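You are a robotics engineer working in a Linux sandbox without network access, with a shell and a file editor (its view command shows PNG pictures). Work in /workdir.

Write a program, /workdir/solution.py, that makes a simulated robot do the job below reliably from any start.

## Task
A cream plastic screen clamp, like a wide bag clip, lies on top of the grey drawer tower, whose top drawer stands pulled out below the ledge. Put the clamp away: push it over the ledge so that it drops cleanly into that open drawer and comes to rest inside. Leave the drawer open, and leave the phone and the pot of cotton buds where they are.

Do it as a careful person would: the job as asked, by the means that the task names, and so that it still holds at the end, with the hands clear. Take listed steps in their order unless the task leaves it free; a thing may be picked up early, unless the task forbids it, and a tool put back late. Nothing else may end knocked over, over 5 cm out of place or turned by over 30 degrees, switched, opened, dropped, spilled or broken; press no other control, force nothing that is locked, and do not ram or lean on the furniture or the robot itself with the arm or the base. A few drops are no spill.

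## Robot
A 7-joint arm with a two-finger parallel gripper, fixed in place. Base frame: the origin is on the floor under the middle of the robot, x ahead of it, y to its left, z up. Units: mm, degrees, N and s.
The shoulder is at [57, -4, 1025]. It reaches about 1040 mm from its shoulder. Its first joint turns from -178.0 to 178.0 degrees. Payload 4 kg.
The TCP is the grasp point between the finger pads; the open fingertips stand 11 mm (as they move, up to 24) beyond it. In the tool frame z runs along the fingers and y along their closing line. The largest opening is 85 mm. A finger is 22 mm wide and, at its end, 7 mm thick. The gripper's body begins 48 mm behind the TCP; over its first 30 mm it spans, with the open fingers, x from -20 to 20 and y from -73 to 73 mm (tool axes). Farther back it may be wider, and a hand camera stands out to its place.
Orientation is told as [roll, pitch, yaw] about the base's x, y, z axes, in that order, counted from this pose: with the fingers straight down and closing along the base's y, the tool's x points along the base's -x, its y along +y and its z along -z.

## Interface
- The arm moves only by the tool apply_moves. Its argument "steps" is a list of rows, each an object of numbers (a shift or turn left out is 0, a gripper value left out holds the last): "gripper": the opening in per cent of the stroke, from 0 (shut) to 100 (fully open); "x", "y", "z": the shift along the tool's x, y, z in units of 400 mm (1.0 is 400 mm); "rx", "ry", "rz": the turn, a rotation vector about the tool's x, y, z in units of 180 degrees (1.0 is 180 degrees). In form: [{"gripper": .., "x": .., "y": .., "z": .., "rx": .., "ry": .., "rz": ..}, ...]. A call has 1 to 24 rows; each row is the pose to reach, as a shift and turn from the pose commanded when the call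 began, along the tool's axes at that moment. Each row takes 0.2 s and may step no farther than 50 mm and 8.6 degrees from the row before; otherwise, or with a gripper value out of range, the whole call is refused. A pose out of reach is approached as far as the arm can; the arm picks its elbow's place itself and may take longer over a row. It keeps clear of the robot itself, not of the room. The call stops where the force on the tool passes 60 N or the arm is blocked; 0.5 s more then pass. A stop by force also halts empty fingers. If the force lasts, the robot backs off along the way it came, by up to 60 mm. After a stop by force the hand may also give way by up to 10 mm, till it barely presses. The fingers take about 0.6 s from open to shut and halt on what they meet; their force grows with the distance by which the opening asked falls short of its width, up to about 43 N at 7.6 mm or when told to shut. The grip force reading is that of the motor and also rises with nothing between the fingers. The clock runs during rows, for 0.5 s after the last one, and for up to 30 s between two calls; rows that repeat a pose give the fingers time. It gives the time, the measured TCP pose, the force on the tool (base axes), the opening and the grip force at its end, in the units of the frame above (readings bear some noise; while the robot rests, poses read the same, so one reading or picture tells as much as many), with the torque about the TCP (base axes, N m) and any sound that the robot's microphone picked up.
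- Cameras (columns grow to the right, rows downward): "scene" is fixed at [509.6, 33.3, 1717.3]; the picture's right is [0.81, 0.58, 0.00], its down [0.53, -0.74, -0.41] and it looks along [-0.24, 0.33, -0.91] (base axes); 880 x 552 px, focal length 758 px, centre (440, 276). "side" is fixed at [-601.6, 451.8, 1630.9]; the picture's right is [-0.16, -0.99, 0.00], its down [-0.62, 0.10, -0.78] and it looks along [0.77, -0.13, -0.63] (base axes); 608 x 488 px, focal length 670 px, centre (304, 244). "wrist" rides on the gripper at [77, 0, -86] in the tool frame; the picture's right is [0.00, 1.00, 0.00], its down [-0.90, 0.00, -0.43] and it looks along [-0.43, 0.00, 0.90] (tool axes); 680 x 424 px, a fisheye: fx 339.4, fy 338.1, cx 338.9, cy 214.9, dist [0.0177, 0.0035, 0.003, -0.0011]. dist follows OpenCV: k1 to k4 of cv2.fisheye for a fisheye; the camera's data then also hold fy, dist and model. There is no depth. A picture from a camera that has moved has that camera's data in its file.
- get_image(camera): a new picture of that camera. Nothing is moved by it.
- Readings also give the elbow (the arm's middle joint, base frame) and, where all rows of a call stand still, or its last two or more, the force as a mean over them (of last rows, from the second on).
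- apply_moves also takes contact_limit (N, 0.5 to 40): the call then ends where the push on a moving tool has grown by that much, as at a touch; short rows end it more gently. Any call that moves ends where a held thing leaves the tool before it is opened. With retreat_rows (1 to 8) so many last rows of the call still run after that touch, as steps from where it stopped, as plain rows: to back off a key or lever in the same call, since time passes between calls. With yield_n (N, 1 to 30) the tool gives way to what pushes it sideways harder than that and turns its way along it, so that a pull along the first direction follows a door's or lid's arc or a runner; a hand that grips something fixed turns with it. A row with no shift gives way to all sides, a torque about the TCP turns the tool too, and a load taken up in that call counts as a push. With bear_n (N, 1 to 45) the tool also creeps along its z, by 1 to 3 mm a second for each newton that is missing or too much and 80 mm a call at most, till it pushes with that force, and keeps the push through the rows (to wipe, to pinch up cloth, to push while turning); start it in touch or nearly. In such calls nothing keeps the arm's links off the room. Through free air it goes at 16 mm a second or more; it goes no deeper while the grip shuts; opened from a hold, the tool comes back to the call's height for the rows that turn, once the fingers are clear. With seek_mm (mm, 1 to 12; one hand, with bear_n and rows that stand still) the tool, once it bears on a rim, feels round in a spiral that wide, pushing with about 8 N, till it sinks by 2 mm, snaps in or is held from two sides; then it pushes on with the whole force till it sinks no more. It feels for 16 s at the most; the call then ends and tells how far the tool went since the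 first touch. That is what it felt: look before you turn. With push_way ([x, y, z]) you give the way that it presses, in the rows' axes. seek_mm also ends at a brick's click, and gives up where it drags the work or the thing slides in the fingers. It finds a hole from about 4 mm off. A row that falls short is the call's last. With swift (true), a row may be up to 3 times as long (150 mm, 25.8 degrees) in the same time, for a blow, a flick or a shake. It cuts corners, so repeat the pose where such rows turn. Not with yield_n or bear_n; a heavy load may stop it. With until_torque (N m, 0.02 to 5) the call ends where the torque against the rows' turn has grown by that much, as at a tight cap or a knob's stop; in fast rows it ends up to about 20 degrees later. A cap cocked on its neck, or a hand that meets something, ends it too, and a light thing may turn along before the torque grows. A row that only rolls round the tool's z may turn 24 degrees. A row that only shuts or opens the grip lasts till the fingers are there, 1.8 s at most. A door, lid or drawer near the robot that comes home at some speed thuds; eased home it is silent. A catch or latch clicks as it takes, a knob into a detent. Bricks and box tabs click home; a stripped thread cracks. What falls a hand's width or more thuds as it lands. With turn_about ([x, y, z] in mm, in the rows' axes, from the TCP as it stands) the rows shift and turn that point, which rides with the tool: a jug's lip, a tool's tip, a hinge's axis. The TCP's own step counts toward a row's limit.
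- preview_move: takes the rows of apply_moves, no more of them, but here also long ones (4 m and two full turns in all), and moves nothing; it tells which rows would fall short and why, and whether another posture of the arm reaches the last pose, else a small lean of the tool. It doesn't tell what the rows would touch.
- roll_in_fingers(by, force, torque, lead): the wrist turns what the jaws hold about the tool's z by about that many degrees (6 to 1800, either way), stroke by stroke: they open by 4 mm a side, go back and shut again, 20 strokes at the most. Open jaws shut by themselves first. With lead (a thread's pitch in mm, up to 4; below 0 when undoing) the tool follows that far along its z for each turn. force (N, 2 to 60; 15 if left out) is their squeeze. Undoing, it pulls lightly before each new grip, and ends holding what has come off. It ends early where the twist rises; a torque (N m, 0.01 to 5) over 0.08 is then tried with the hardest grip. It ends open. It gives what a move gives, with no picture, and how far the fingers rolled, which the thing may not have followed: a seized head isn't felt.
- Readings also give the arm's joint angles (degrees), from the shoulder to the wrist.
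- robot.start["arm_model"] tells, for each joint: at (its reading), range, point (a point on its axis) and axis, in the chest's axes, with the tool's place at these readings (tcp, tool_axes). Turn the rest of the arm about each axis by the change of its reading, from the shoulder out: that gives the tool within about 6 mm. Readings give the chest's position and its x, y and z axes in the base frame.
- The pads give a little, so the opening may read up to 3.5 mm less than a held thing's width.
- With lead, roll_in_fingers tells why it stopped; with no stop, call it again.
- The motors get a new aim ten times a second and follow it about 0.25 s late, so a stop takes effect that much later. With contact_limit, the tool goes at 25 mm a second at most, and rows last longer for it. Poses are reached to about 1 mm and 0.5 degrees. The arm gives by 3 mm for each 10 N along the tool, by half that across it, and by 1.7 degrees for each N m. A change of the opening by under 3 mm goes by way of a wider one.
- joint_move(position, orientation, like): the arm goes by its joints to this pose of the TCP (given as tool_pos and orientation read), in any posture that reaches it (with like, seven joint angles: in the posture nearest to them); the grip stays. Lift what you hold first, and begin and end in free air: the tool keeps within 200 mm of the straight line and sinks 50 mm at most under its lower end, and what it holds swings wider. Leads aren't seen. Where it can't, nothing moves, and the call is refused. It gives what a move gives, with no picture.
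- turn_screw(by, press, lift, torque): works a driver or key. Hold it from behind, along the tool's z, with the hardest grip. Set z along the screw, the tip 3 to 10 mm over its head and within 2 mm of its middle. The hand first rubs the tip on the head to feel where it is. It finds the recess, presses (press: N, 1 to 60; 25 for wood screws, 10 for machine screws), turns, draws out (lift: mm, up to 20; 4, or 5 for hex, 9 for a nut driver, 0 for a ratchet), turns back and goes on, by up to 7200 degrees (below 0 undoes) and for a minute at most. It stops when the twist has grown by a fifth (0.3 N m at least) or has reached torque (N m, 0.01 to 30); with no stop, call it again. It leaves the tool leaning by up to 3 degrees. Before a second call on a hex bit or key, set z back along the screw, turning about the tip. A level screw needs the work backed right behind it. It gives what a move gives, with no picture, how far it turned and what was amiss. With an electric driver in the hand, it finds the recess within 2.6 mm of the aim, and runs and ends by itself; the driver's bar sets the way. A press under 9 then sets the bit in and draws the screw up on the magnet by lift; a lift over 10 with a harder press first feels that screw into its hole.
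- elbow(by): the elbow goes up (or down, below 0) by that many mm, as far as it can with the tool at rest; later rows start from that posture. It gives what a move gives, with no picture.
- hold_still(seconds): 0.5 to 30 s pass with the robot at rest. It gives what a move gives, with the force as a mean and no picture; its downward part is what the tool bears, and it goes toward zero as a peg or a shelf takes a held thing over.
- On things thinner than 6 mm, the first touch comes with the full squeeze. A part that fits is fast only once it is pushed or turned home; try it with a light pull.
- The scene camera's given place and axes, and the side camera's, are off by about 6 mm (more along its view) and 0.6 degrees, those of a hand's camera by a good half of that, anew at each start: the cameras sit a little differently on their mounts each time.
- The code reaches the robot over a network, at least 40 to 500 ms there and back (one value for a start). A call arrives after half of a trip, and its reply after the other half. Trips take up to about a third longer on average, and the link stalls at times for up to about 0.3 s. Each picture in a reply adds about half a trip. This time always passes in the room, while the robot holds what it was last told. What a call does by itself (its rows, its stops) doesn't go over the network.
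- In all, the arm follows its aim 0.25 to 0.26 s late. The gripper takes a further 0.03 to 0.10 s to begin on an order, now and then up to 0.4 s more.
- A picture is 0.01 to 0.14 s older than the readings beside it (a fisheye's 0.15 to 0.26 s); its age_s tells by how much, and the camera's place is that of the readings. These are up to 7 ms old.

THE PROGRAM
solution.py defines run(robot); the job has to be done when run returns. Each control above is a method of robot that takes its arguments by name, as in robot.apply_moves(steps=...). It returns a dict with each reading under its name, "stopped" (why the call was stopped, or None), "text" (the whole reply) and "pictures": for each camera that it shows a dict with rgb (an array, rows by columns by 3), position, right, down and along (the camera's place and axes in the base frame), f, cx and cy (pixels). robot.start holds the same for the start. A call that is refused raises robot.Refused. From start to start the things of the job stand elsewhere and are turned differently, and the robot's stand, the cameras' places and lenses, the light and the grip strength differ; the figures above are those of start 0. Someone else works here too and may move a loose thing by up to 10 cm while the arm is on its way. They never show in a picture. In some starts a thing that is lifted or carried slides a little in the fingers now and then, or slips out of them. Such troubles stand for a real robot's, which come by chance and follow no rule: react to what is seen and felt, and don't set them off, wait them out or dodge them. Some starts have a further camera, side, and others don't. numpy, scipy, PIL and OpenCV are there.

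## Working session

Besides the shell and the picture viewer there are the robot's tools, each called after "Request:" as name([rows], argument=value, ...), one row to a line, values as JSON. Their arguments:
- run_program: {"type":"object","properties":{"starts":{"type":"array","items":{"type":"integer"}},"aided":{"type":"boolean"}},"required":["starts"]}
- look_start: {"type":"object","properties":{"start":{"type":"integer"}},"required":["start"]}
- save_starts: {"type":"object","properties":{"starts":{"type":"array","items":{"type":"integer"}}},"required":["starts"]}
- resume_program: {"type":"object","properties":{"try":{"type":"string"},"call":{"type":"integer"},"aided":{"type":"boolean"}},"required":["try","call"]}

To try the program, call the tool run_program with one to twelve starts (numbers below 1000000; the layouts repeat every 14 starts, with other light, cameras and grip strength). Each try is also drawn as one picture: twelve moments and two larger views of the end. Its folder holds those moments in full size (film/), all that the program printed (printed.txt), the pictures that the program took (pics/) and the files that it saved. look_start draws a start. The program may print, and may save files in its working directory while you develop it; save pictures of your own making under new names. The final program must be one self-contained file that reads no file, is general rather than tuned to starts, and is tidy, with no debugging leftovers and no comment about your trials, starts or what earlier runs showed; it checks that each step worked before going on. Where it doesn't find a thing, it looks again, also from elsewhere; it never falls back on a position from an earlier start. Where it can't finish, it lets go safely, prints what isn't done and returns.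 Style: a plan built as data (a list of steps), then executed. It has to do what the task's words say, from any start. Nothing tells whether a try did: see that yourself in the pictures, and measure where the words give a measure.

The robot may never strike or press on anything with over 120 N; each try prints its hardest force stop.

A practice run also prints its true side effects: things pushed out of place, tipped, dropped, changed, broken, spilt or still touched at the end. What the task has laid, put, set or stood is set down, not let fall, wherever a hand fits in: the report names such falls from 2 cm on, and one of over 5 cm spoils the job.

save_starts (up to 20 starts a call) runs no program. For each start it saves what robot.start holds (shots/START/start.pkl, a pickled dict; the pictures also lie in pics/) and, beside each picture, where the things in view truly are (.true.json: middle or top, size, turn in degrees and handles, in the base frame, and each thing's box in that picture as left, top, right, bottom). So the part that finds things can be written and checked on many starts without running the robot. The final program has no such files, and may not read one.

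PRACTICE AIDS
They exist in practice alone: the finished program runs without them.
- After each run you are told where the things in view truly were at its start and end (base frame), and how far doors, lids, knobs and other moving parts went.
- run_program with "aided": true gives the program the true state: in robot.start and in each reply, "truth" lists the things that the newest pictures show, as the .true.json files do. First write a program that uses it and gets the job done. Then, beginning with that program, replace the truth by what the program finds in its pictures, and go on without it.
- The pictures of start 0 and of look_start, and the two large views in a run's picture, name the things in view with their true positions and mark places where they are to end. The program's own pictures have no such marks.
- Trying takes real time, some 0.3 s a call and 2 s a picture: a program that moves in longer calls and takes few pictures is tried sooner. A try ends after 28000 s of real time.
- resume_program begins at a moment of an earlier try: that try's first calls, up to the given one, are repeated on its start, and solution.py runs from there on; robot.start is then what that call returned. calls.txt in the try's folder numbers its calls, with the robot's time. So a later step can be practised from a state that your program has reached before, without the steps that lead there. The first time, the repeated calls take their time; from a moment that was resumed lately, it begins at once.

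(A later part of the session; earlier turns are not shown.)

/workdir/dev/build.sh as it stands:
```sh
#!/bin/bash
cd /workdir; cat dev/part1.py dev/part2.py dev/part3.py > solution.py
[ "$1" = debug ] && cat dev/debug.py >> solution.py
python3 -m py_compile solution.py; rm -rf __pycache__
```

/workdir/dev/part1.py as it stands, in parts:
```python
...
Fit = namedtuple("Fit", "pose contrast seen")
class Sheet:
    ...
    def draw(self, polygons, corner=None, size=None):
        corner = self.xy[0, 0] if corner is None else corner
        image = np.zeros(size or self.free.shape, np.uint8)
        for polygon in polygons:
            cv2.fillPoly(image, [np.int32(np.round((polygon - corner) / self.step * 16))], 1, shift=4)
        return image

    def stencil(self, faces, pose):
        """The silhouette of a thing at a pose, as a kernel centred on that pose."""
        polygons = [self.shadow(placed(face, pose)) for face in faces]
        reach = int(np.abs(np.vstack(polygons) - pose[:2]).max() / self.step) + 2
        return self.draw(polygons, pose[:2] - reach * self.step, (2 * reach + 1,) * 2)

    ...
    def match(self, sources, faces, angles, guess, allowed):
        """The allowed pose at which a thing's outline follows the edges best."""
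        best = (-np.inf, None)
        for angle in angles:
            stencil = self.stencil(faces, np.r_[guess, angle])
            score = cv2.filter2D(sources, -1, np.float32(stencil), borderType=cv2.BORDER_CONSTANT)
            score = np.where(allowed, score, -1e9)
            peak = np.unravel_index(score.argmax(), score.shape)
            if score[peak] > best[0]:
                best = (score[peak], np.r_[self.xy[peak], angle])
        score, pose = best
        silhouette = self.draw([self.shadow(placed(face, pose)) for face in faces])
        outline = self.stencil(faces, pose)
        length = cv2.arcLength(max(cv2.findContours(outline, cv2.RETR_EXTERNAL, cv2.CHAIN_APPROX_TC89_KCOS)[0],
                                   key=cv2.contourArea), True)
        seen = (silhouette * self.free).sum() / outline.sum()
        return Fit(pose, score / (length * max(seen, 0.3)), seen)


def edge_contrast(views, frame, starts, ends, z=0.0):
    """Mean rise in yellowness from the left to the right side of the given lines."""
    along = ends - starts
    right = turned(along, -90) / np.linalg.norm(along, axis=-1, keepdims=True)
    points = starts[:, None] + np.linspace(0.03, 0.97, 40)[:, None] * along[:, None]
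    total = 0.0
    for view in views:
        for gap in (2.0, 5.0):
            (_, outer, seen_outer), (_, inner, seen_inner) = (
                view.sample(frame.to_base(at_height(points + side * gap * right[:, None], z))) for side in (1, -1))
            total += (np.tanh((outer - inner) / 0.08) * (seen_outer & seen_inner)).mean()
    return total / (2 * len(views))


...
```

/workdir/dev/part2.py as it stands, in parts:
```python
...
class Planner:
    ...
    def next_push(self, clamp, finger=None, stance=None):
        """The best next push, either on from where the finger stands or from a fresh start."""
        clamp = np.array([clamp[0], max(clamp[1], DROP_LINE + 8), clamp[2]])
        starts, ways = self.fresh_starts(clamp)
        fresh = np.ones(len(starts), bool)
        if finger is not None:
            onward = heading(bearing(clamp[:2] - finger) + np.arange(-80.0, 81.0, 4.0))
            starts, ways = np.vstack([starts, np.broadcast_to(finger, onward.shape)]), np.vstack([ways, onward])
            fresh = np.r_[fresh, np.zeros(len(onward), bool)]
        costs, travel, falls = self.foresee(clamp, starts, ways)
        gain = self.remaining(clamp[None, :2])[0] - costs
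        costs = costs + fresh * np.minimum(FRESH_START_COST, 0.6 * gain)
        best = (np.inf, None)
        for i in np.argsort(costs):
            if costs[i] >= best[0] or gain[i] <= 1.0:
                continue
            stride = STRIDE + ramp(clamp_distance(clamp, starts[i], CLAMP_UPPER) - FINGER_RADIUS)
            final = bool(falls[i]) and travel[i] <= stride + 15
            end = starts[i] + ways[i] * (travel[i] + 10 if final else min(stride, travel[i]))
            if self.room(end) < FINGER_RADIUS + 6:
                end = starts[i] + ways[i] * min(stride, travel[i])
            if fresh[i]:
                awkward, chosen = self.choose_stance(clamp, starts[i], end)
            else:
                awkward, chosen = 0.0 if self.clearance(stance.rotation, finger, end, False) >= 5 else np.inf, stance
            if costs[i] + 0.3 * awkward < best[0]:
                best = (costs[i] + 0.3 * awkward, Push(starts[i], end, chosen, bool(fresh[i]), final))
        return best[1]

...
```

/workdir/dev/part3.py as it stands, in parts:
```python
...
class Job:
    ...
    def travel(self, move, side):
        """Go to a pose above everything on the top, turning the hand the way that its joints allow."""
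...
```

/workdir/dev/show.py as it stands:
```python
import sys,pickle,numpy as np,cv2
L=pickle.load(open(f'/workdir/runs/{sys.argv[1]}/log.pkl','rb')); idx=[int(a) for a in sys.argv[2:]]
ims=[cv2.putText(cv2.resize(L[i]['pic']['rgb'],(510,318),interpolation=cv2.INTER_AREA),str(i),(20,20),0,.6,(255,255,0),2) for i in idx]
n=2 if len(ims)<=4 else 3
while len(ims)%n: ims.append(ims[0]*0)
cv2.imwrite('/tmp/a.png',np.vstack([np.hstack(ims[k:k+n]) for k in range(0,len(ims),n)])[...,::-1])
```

```bash
cd /workdir; cut -c1-230 runs/005_start2/dbg.txt | tail -n +9
```

```text
    apply_moves 16.7 [377.5, 293.2, 1123.0] F [0.4, -0.5, 0.6] J [24, 20, -1, 73, -23, 95, 108] ['mean force: [0.51, -0.09, 0.14]']
    apply_moves 18.8 [478.0, 392.3, 1119.2] F [0.7, 0.5, 0.6] J [28, 34, -1, 51, -26, 92, 105] ['mean force: [0.57, 0.01, -0.15]']
top [390.0, 351.1, 874.4] [390.5, 350.7, 874.6] -45.2 0.46
drawer (np.float32(0.5144698), np.float64(200.0))
obs 4 clamp [92.0, 118.0, 66.0] err [-0.4, 0.5, -0.2] tilt 0 pot [101.0, 249.0, 0.0] phone [-97.0, 188.0, 14.0]  0.72/0.79 0.89/1.00 0.81/1.00
obs 4 clamp None err None tilt 0 pot [101.0, 248.0, 0.0] phone [-97.0, 187.0, 14.0]  0.87/1.00 0.89/1.00 0.52/0.11
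obs 4 clamp [91.0, 118.0, 66.0] err [-1.4, 0.5, -0.2] tilt 0 pot [101.0, 248.0, 0.0] phone [-97.0, 187.0, 14.0]  0.28/1.00 0.89/1.00 0.83/1.00
== feel_top
    apply_moves 23.1 [439.8, 350.0, 1019.0] F [0.3, -0.9, 0.4] J [47, 29, 7, 72, -3, 78, 95] ['mean force: [0.25, -0.4, 0.04]']
obs 5 clamp [93.0, 118.0, 66.0] err [0.6, 0.5, -0.2] tilt 0 pot [103.0, 248.0, 0.0] phone [-97.0, 187.0, 14.0]  0.77/1.00 0.82/0.59 0.82/1.00
    apply_moves 25.3 [438.9, 350.7, 946.0] F [-0.5, -0.2, 0.7] J [46, 32, 6, 80, -3, 67, 95] ['mean force: [-0.06, -0.09, -0.29]']
    apply_moves 28.4 [439.4, 350.1, 904.0] F [0.2, -0.5, 1.2] J [45, 35, 5, 84, -3, 60, 95] ['stopped in row 13: the force on the tool changed by as much as was asked; the commanded pose now lies on the r']
felt 5.3 880.0
== push_clamp
push ([126.5, 184.1], [108.0, 152.0], 'side', 110.2, 'lean', 15.0, 'fresh', '')
    apply_moves 30.7 [439.1, 350.3, 1024.5] F [-0.6, -0.4, 0.5] J [45, 29, 4, 71, -2, 79, 93] ['mean force: [-0.01, -0.51, 0.74]']
    apply_moves 32.9 [609.6, 387.7, 1026.2] F [0.1, 0.4, -0.3] J [34, 43, 7, 47, -14, 77, 82] ['mean force: [0.58, 0.1, -0.17]']
obs 6 clamp [156.0, 114.0, 60.0] err [-0.5, 1.6, -0.2] tilt 0 pot [100.0, 247.0, 0.0] phone [-97.0, 187.0, 14.0]  0.93/1.00 0.23/0.90 0.74/0.88
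push ([204.3, 171.6], [180.5, 143.2], 'side', 133.6, 'lean', 8.0, 'fresh', '')
    apply_moves 35.6 [654.8, 324.9, 1024.6] F [-0.5, 0.1, 0.2] J [30, 49, 7, 34, -5, 88, 106] ['mean force: [0.1, -0.32, 0.09]']
obs 7 clamp [157.0, 114.0, 60.0] err [0.5, 1.6, -0.2] tilt 0 pot [100.0, 247.0, 0.0] phone [-97.0, 187.0, 14.0]  0.87/0.56 0.22/1.00 0.78/0.98
    apply_moves 37.8 [654.8, 326.9, 952.2] F [0.1, 0.8, 0.1] J [31, 49, 8, 46, -6, 75, 107] ['mean force: [0.09, 0.17, -0.61]']
    apply_moves 41.2 [654.8, 325.8, 908.2] F [0.8, 0.2, 0.4] J [31, 51, 7, 52, -6, 68, 108] ['mean force: [-0.22, -0.03, 0.04]']
obs 8 clamp [157.0, 114.0, 60.0] err [0.5, 1.6, -0.2] tilt 0 pot [100.0, 247.0, 0.0] phone [-97.0, 187.0, 14.0]  0.24/0.85 0.72/0.97
push ([204.3, 171.9], [181.0, 143.4], 'side', 133.6, 'lean', 8.0, '', '')
    apply_moves 45.0 [618.7, 322.9, 908.0] F [-0.6, -0.3, 0.2] J [33, 46, 7, 62, -5, 63, 106] ['mean force: [0.38, -0.09, 0.24]']
obs 9 clamp [143.0, 99.0, 62.0] err [0.5, 0.7, -0.2] tilt 0 pot [100.0, 247.0, 0.0] phone [-97.0, 187.0, 14.0]  0.26/0.79 0.74/0.97
push ([180.9, 144.2], [164.8, 125.0], 'side', 133.6, 'lean', 8.0, '', '')
    apply_moves 48.1 [594.3, 320.7, 908.7] F [0.0, -0.2, 0.3] J [34, 43, 6, 69, -5, 60, 105] ['mean force: [-0.12, -0.18, -0.35]']
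obs 10 clamp [128.0, 79.0, 62.0] err [0.2, 1.1, -2.2] tilt 0 pot [100.0, 247.0, 0.0] phone [-97.0, 187.0, 14.0]  0.50/0.41 0.72/0.97
push ([165.3, 125.3], [149.6, 105.9], 'side', 133.6, 'lean', 8.0, '', '')
    apply_moves 51.4 [570.7, 318.3, 908.3] F [-0.3, -0.1, -0.4] J [36, 40, 8, 74, -6, 57, 105] ['mean force: [-0.09, 0.22, -0.18]']
obs 11 clamp [114.0, 60.0, 66.0] err [-0.5, 1.1, -0.2] tilt 0 pot [100.0, 247.0, 0.0] phone [-97.0, 187.0, 14.0]  0.67/0.14 0.68/0.96
push ([150.4, 106.9], [135.0, 87.1], 'side', 133.6, 'lean', 8.0, '', '')
    apply_moves 54.5 [546.3, 315.6, 908.4] F [-0.7, -0.2, -0.7] J [37, 37, 7, 79, -5, 54, 104] ['mean force: [-0.02, -0.22, 0.28]']
obs 12 clamp [100.0, 39.0, 68.0] err [-0.6, -0.3, -0.2] tilt 0 pot [100.0, 247.0, 0.0] phone [-97.0, 187.0, 14.0]  0.69/0.15 0.62/0.84
```

```bash
cd /workdir; python3 - <<'EOF'
s=open('dev/part1.py').read()
i=s.index('        silhouette = self.draw('); j=s.index('def edge_contrast')
s=s[:i]+'''        stencil = self.stencil(faces, pose)
        outline = max(cv2.findContours(stencil, cv2.RETR_EXTERNAL, cv2.CHAIN_APPROX_NONE)[0], key=len)
        columns, rows = (outline[:, 0] - len(stencil) // 2 + (pose[:2] - self.xy[0, 0]) / self.step).T
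        clear = ndimage.binary_erosion(self.free, iterations=2).astype(float)
        seen = ndimage.map_coordinates(clear, [rows, columns], order=1).mean()
        return Fit(pose, score / (cv2.arcLength(cv2.approxPolyDP(outline, 1.0, True), True) * max(seen, 0.3)), seen)


'''+s[j:]
open('dev/part1.py','w').write(s)
s=open('dev/part2.py').read()
s=s.replace("final = bool(falls[i]) and travel[i] <= stride + 15","final = bool(falls[i] and travel[i] <= stride + 15)")
open('dev/part2.py','w').write(s)
EOF
cat > dev/sum.py <<'EOF'
import sys,glob,re
for d in sorted(glob.glob(f'/workdir/runs/{sys.argv[1]}_*')):
    t=open(d+'/dbg.txt').read().split('\n')
    print('##',d.split('/')[-1],'|',' '.join(re.sub(r'np.float\d+|array','',l)[:70] for l in t if l.startswith(('drawer','felt','check'))),'top',[l.split()[-1] for l in t if l.startswith('top')])
    errs=[eval(re.search(r'err (\[.*?\]|None)',l)[1]) for l in t if l.startswith('obs')]
    errs=[e for e in errs if e]
    cl=[(l.split()[1],l.split()[-1],'None' in l.split('err')[0]) for l in t if l.startswith('obs')]
    print('  maxerr',[max(abs(e[k]) for e in errs) for k in range(3)] if errs else None,'pushes',sum(l.startswith('push') for l in t),'fresh',[re.search(r'lean., ([\d.]+)',l)[1] for l in t if "'fresh'" in l],'last',[re.search(r'clamp (\[.*?\])',l)[1] for l in t if l.startswith('obs') and 'clamp [' in l][-1:])
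    print('  min found',min([c[1] for c in cl if not c[2]] or ['-']),'missed',[c[:2] for c in cl if c[2]])
    for l in t:
        m=re.search(r"\] (\[.*)$",l.split(' J ')[-1]) if l.startswith('    ') else None
        if m:
            ex=[e for e in eval(m[1]) if not e.startswith(('mean force',))]
            if ex and not ('as much as was asked' in ex[0] and l.split('F')[0].split(',')[-1].strip(' ]').startswith(('903','904'))): print('   ',l.split('F')[0].strip(),ex)
EOF
dev/build.sh debug
```

```text
(no output)
```

Request:
run_program(starts=[2,0,5,8], aided=true)

```text
start 2: the program ran to its end; ended at 69 s after 39 calls; force stops 0; side effects: none; picture: runs/006_start2/film.png
truly, at the start (base frame, mm): screen clamp middle [537.0, 373.0, 887.0], turned 21.0 degrees; top drawer tower drawer inside top [385.0, 343.0, 665.0], turned -45.0 degrees
truly, at the end (base frame, mm): screen clamp middle [409.0, 351.0, 887.0], turned -5.0 degrees; top drawer tower drawer inside top [385.0, 343.0, 665.0], turned -45.0 degrees; clamp jaw middle [409.0, 345.0, 894.0], turned to -19.0 degrees (shut 0.0, open 20.0); top drawer tower drawer middle [382.0, 339.0, 729.0], slid to 200.0 (shut 0.0, open 304.0); bottle cap middle [0.0, 438.0, 923.0], turned -45.0 degrees; phone middle [454.0, 550.0, 884.0], turned -31.0 degrees; coiled cable middle [315.0, 224.0, 686.0], turned -46.0 degrees; cotton bud pot middle [636.0, 453.0, 927.0], turned -45.0 degrees; coiled cable middle [214.0, 327.0, 700.0], turned -44.0 degrees
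truly, parts that move: clamp jaw turns from 0 (shut) to 20 (open) degrees: -19 at the start, -19 to -19 on the way, -19 at the end; top drawer tower drawer slides from 0 (shut) to 304 (open) mm: 200 at the start, 200 to 200 on the way, 200 at the end; bath lid turns from 0 (shut) to 100 (open) degrees: -0 at the start, -0 to -0 on the way, -0 at the end; second drawer tower drawer slides from 0 (shut) to 304 (open) mm: 0 at the start, 0 to 0 on the way, 0 at the end; power key slides from 0 (shut) to 1 (open) mm: -0 at the start, -0 to -0 on the way, -0 at the end
The clamp lies in the open drawer.

start 0: the program ran to its end; ended at 104 s after 56 calls; force stops 0; side effects: none; picture: runs/006_start0/film.png
truly, at the start (base frame, mm): screen clamp middle [468.0, 476.0, 887.0], turned 35.0 degrees; top drawer tower drawer inside top [314.0, 343.0, 665.0], turned -45.0 degrees; cotton bud pot middle [566.0, 453.0, 927.0], turned -45.0 degrees; clamp jaw middle [471.0, 471.0, 894.0], turned to -19.0 degrees (shut 0.0, open 20.0)
truly, at the end (base frame, mm): screen clamp middle [313.0, 307.0, 676.0], turned -134.0 degrees; top drawer tower drawer inside top [314.0, 343.0, 665.0], turned -45.0 degrees; top drawer tower drawer middle [311.0, 339.0, 729.0], slid to 200.0 (shut 0.0, open 304.0); bottle cap middle [-71.0, 438.0, 923.0], turned -45.0 degrees; coiled cable middle [245.0, 224.0, 686.0], turned -46.0 degrees
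truly, parts that move: clamp jaw turns from 0 (shut) to 20 (open) degrees: -19 at the start, -19 to -19 on the way, -19 at the end; power key slides from 0 (shut) to 1 (open) mm: -0 at the start, -0 to -0 on the way, -0 at the end; top drawer tower drawer slides from 0 (shut) to 304 (open) mm: 200 at the start, 200 to 200 on the way, 200 at the end; second drawer tower drawer slides from 0 (shut) to 304 (open) mm: 0 at the start, 0 to 0 on the way, 0 at the end; bath lid turns from 0 (shut) to 100 (open) degrees: -0 at the start, -0 to -0 on the way, -0 at the end; start key slides from 0 (shut) to 2 (open) mm: -0 at the start, -0 to -0 on the way, -0 at the end
The clamp lies in the open drawer.

start 5: the program ran to its end; ended at 79 s after 45 calls; force stops 0; side effects: none; picture: runs/006_start5/film.png
truly, at the start (base frame, mm): screen clamp middle [621.0, 344.0, 887.0], turned -134.0 degrees; top drawer tower drawer inside top [420.0, 378.0, 665.0], turned -45.0 degrees
truly, at the end (base frame, mm): screen clamp middle [476.0, 339.0, 887.0], turned -151.0 degrees; top drawer tower drawer inside top [420.0, 378.0, 665.0], turned -45.0 degrees; clamp jaw middle [473.0, 345.0, 894.0], turned to -19.0 degrees (shut 0.0, open 20.0); phone middle [449.0, 492.0, 884.0], turned -31.0 degrees; top drawer tower drawer middle [417.0, 375.0, 729.0], slid to 200.0 (shut 0.0, open 304.0); bottle cap middle [35.0, 474.0, 923.0], turned -45.0 degrees; coiled cable middle [351.0, 259.0, 686.0], turned -46.0 degrees; cotton bud pot middle [672.0, 488.0, 927.0], turned -45.0 degrees; coiled cable middle [249.0, 363.0, 700.0], turned -44.0 degrees
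truly, parts that move: clamp jaw turns from 0 (shut) to 20 (open) degrees: -19 at the start, -19 to -19 on the way, -19 at the end; top drawer tower drawer slides from 0 (shut) to 304 (open) mm: 200 at the start, 200 to 200 on the way, 200 at the end; second drawer tower drawer slides from 0 (shut) to 304 (open) mm: 0 at the start, 0 to 0 on the way, 0 at the end; power key slides from 0 (shut) to 1 (open) mm: -0 at the start, -0 to -0 on the way, -0 at the end
The clamp lies in the open drawer.

start 8: the program ran to its end; ended at 127 s after 60 calls; force stops 0; side effects: none; picture: runs/006_start8/film.png
truly, at the start (base frame, mm): screen clamp middle [462.0, 326.0, 887.0], turned 165.0 degrees; top drawer tower drawer inside top [385.0, 343.0, 665.0], turned -45.0 degrees; bottle cap middle [0.0, 438.0, 923.0], turned -45.0 degrees; water bottle middle [0.0, 438.0, 844.0], turned -45.0 degrees; bath lid middle [108.0, 624.0, 877.0], turned to -0.0 degrees (shut 0.0, open 100.0); start key middle [92.0, 557.0, 787.0], slid to -0.0 (shut 0.0, open 2.0); ultrasonic bath middle [110.0, 626.0, 816.0], turned -45.0 degrees; screen cloth middle [-73.0, 524.0, 763.0], its own corners [[-167.0, 515.0, 763.0], [-66.0, 436.0, 765.0], [17.0, 533.0, 763.0], [-84.0, 612.0, 763.0]], 100% lying open
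truly, at the end (base frame, mm): screen clamp middle [441.0, 303.0, 887.0], turned 165.0 degrees; top drawer tower drawer inside top [385.0, 343.0, 665.0], turned -45.0 degrees; clamp jaw middle [442.0, 309.0, 894.0], turned to -19.0 degrees (shut 0.0, open 20.0); top drawer tower drawer middle [382.0, 339.0, 729.0], slid to 200.0 (shut 0.0, open 304.0); bottle cap middle [0.0, 438.0, 923.0], turned -45.0 degrees; coiled cable middle [315.0, 224.0, 686.0], turned -47.0 degrees
truly, parts that move: bath lid turns from 0 (shut) to 100 (open) degrees: -0 at the start, -0 to -0 on the way, -0 at the end; start key slides from 0 (shut) to 2 (open) mm: -0 at the start, -0 to -0 on the way, -0 at the end; clamp jaw turns from 0 (shut) to 20 (open) degrees: -19 at the start, -19 to -19 on the way, -19 at the end; top drawer tower drawer slides from 0 (shut) to 304 (open) mm: 200 at the start, 200 to 200 on the way, 200 at the end; power key slides from 0 (shut) to 1 (open) mm: -0 at the start, -0 to -0 on the way, -0 at the end; second drawer tower drawer slides from 0 (shut) to 304 (open) mm: 0 at the start, 0 to 0 on the way, 0 at the end
The clamp lies in the open drawer.
```

```bash
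cd /workdir; python3 dev/sum.py 006
```

```text
## 006_start0 | drawer ((0.52757555), (200.0)) felt 2.5 880.0 top ['0.51', '0.43']
  maxerr [4.2, 2.2, 3.3] pushes 14 fresh ['8.0', '8.0', '29.0'] last ['[-20.0, 13.0, 92.0]']
  min found 0.72/0.68 missed [('20', '0.62/0.26')]
    apply_moves 42.2 [483.0, 521.3, 916.5] ['stopped in row 12: the force on the tool changed by as much as was asked; the commanded pose now lies on the r']
    apply_moves 96.5 [335.6, 397.3, 1028.8] ['heard: thud']
## 006_start2 | drawer ((0.54305375), (200.0)) felt 5.3 880.0 top ['0.59', '0.46']
  maxerr [1.7, 1.7, 1.3] pushes 7 fresh ['15.0', '8.0'] last ['[23.0, 35.0, 44.0]']
  min found 0.76/1.00 missed [('4', '0.73/0.27'), ('13', '0.89/0.32')]
## 006_start5 | drawer ((0.5073566), (200.0)) felt 3.0 879.8 top ['0.47', '0.41']
  maxerr [2.3, 1.3, 1.3] pushes 8 fresh ['15.0', '8.0'] last ['[72.0, 27.0, 248.0]']
  min found 0.60/0.87 missed [('4', '0.68/0.34'), ('4', '0.42/0.17'), ('15', '0.71/0.35')]
## 006_start8 | drawer ((0.45524934), (200.0)) felt -0.7 880.0 top ['0.34', '0.52', '0.46']
  maxerr [1.8, 3.1, 2.4] pushes 10 fresh ['0.0', '0.0', '8.0', '0.0', '0.0'] last ['[88.0, 24.0, 210.0]']
  min found 0.74/0.68 missed [('20', '0.93/0.37')]
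    apply_moves 54.4 [538.8, 334.4, 913.6] ['stopped in row 12: the force on the tool changed by as much as was asked; the commanded pose now lies on the r']
    apply_moves 72.8 [586.3, 316.1, 909.7] ['stopped in row 9: the force on the tool changed by as much as was asked; the commanded pose now lies on the ro']
```

```bash
cd /workdir; sed -n '/== push/,/== check/p' runs/006_start8/dbg.txt | sed 's/\[.mean force.*//; s/ pot .*\]  / /; s/J \[.*\] \[/[/; s/J \[.*//' | cut -c1-130 | head -48; echo; sed -n '/== push/,/== check/p' runs/006_start0/dbg.txt | sed 's/\[.mean force.*//; s/ pot .*\]  / /; s/J \[.*\] \[/[/; s/J \[.*//' | cut -c1-130 | head -18; python3 dev/show.py 006_start8 7 8 9 12 13 20
```

```text
== push_clamp
push ([115.1, 96.7], [86.6, 72.8], 'side', 139.7, 'lean', 0.0, 'fresh', '')
    apply_moves 46.1 [523.6, 409.4, 1023.7] F [0.3, 0.4, -0.3] 
    apply_moves 48.0 [538.1, 335.4, 1023.4] F [0.4, 0.3, 0.5] 
obs 8 clamp [64.0, 41.0, 210.0] err [0.3, -0.6, -0.4] tilt 0 0.84/1.00 0.22/0.94 0.84/0.96
    apply_moves 51.0 [537.6, 334.1, 950.3] F [0.4, 0.3, 0.5] 
    apply_moves 54.4 [538.8, 334.4, 913.6] F [-0.5, 0.8, 0.1] ['stopped in row 12: the force on the tool changed by as much as was
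push ([116.1, 97.7], [87.6, 73.8], 'side', 139.6, 'lean', 0.0, 'fresh', '')
    apply_moves 56.8 [537.7, 331.8, 1023.4] F [0.5, -0.1, -0.8] 
    apply_moves 58.3 [539.8, 331.3, 1023.0] F [-0.5, 0.0, 0.0] 
obs 9 clamp [129.0, 84.0, 212.0] err [-0.7, -1.8, 0.6] tilt 0 0.85/1.00 0.26/0.93 0.84/0.88
push ([178.5, 143.1], [154.6, 114.5], 'side', 134.8, 'lean', 8.0, 'fresh', '')
    apply_moves 61.8 [616.2, 317.5, 1025.5] F [0.1, 0.1, -0.6] 
obs 10 clamp [130.0, 84.0, 212.0] err [0.3, -1.8, 0.6] tilt 0 0.92/1.00 0.23/0.92 0.85/1.00
    apply_moves 64.8 [616.8, 316.3, 954.3] F [-0.1, -0.1, -0.2] 
    apply_moves 68.5 [616.0, 318.0, 910.3] F [0.6, -0.1, -0.2] 
obs 11 clamp [130.0, 85.0, 212.0] err [0.3, -0.8, 0.6] tilt 0 0.33/0.87 0.84/1.00
push ([179.2, 142.3], [155.9, 115.2], 'side', 134.8, 'lean', 8.0, '', '')
    apply_moves 72.8 [586.3, 316.1, 909.7] F [-0.8, -0.1, 0.3] ['stopped in row 9: the force on the tool changed by as much as was
obs 12 clamp [124.0, 74.0, 210.0] err [-0.2, -1.9, -0.4] tilt 0 0.27/0.80 0.84/0.88
push ([176.5, 130.3], [152.6, 101.8], 'side', 134.7, 'lean', 0.0, 'fresh', '')
    apply_moves 76.3 [585.6, 317.2, 1024.3] F [-0.2, 0.1, -0.6] 
    apply_moves 78.0 [605.5, 313.2, 1023.2] F [0.1, -0.3, 0.2] 
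obs 13 clamp [124.0, 74.0, 210.0] err [-0.2, -1.9, -0.4] tilt 0 0.91/1.00 0.20/1.00 0.85/1.00
    apply_moves 81.1 [605.2, 313.8, 951.6] F [-0.1, -0.7, 1.2] 
    apply_moves 84.8 [606.7, 313.2, 906.9] F [0.7, -0.1, 0.5] 
obs 14 clamp [125.0, 74.0, 210.0] err [0.8, -1.9, -0.4] tilt 0 0.24/0.87 0.84/0.97
push ([177.2, 130.9], [151.9, 103.3], 'side', 134.7, 'lean', 0.0, '', '')
    apply_moves 89.5 [569.4, 311.7, 907.9] F [0.4, -0.1, 1.5] 
obs 15 clamp [114.0, 58.0, 208.0] err [-1.3, -3.1, -0.4] tilt 0 0.35/0.57 0.85/0.87
push ([152.1, 103.3], [140.3, 81.2], 'side', 134.7, 'lean', 0.0, '', '')
    apply_moves 93.8 [545.4, 304.4, 906.1] F [-0.8, 0.6, -0.5] 
obs 16 clamp [106.0, 37.0, 208.0] err [1.0, -0.8, 0.6] tilt 0 0.33/0.59 0.88/0.47
push ([164.0, 85.6], [135.6, 61.8], 'side', 134.8, 'lean', 0.0, 'fresh', '')
    apply_moves 97.6 [546.1, 304.9, 1023.5] F [0.2, 0.3, -0.1] 
    apply_moves 99.1 [566.3, 291.1, 1021.8] F [0.0, 0.9, -0.7] 
obs 17 clamp [105.0, 37.0, 206.0] err [0.0, -0.8, -1.4] tilt 0 0.91/0.75 0.16/0.91 0.86/0.89
    apply_moves 102.3 [565.2, 290.2, 949.8] F [-0.2, -0.5, -0.6] 
    apply_moves 106.0 [565.5, 290.8, 906.8] F [0.8, 0.4, -0.4] 
obs 18 clamp [106.0, 37.0, 208.0] err [1.0, -0.8, 0.6] tilt 0 0.31/0.55 0.90/0.52
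push ([164.2, 85.8], [135.6, 61.8], 'side', 134.8, 'lean', 0.0, '', '')
    apply_moves 110.7 [528.0, 293.6, 908.2] F [-0.1, 0.6, 0.4] 
obs 19 clamp [88.0, 24.0, 210.0] err [1.6, -0.8, -0.4] tilt 0 0.31/0.63 0.89/0.45
push ([135.9, 61.1], [116.1, 45.8], 'side', 134.8, 'lean', 0.0, '', '')
    apply_moves 115.0 [502.6, 296.0, 908.1] F [-0.8, -0.2, -0.8] 
obs 20 clamp None err None tilt 0 0.35/0.51 0.93/0.37
== check_drawer

== push_clamp
push ([-4.7, 238.0], [9.0, 200.1], 'side', 200.9, 'lean', 8.0, 'fresh', '')
    apply_moves 33.5 [452.7, 372.9, 1024.0] F [0.1, -0.2, 0.0] 
    apply_moves 36.7 [482.2, 521.9, 1024.9] F [0.2, 0.8, 0.0] 
obs 6 clamp [25.0, 191.0, 80.0] err [0.8, -2.2, 0.3] tilt 0 0.84/1.00 0.91/0.50 0.86/1.00
    apply_moves 39.1 [482.5, 521.8, 952.8] F [0.5, 0.7, 1.0] 
    apply_moves 42.2 [483.0, 521.3, 916.5] F [0.1, 0.3, 0.2] ['stopped in row 12: the force on the tool changed by as much as was 
push ([-2.7, 238.0], [11.0, 200.1], 'side', 200.8, 'lean', 8.0, 'fresh', '')
    apply_moves 44.8 [482.0, 522.2, 1026.2] F [-0.3, -0.5, -0.2] 
    apply_moves 46.0 [482.0, 522.2, 1026.0] F [-0.4, 0.5, 1.6] 
obs 7 clamp [-12.0, 266.0, 84.0] err [0.8, -2.0, 1.3] tilt 0 0.86/1.00 0.90/0.51 0.84/1.00
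push ([-8.0, 340.0], [-8.0, 303.0], 'side', 185.4, 'lean', 29.0, 'fresh', '')
    apply_moves 49.4 [546.8, 595.2, 1028.2] F [-0.9, -0.1, -0.4] 
obs 8 clamp [-12.0, 268.0, 82.0] err [0.8, 0.0, -0.7] tilt 0 0.85/0.55 0.17/1.00 0.86/0.68
    apply_moves 51.6 [546.7, 595.0, 955.1] F [0.1, 0.5, 0.2] 
    apply_moves 55.0 [546.5, 594.7, 911.0] F [0.6, 0.2, -0.3] 
obs 9 clamp [-12.0, 268.0, 86.0] err [0.8, 0.0, 3.3] tilt 0 0.74/0.38 0.76/0.86
push ([-9.5, 339.8], [-10.7, 305.0], 'side', 185.4, 'lean', 29.0, '', '')
```

View /tmp/a.png

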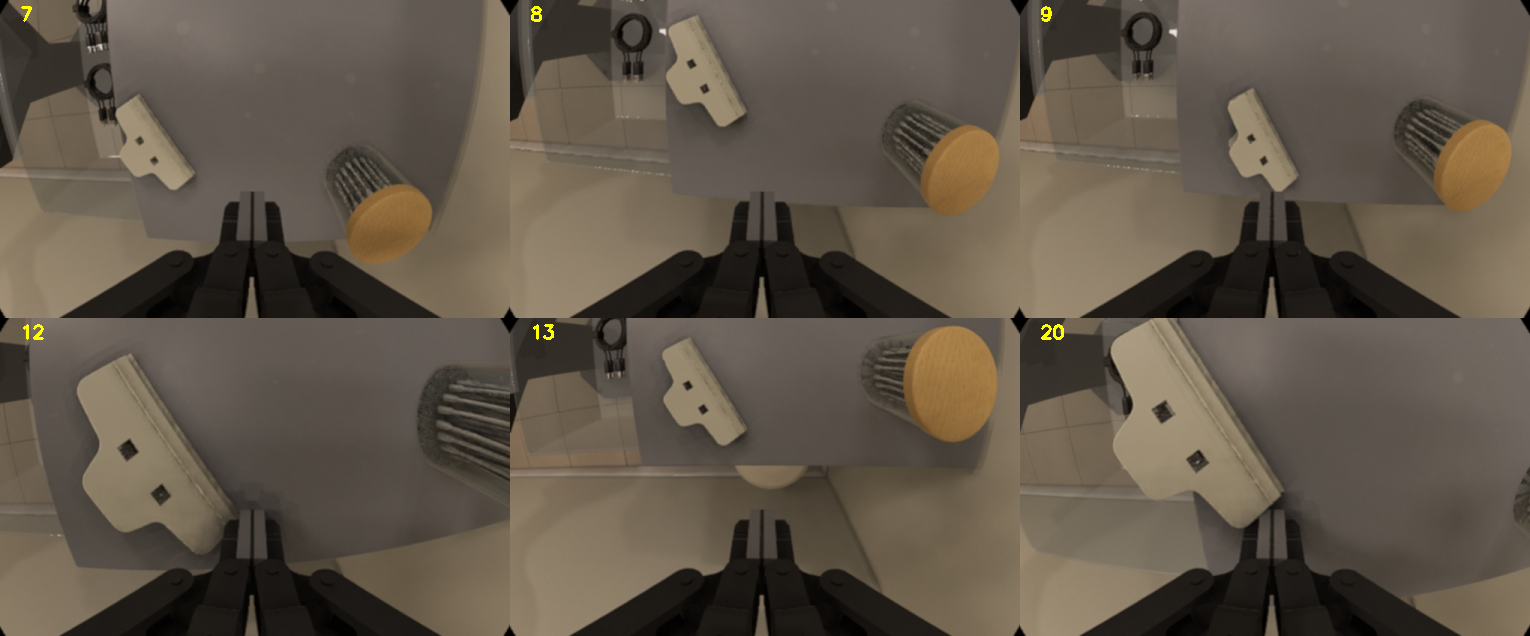

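```bash
cd /workdir; tail -12 runs/006_start0/dbg.txt | sed 's/ pot .*\]  / /; s/J \[.*\] \[.mean[^"]*\]./[/' | cut -c1-150 | head -6; python3 dev/show.py 006_start0 19 20 21 22 23 3
```

```text
obs 18 clamp [-21.0, 39.0, 94.0] err [0.0, -0.9, 1.3] tilt 0 0.79/1.00 0.72/0.68
push ([-22.6, 100.1], [-20.2, 75.2], 'side', 185.4, 'lean', 29.0, '', '')
    apply_moves 90.5 [352.1, 414.1, 910.7] F [0.0, 0.4, -0.1] []
obs 19 clamp [-20.0, 13.0, 92.0] err [-0.3, -1.3, 0.3] tilt 0 0.78/1.00 0.74/0.49
push ([-20.6, 74.7], [-20.4, 52.2], 'side', 185.4, 'lean', 29.0, '', '')
    apply_moves 94.0 [335.8, 398.0, 911.2] F [0.2, 0.6, -1.0] []
```

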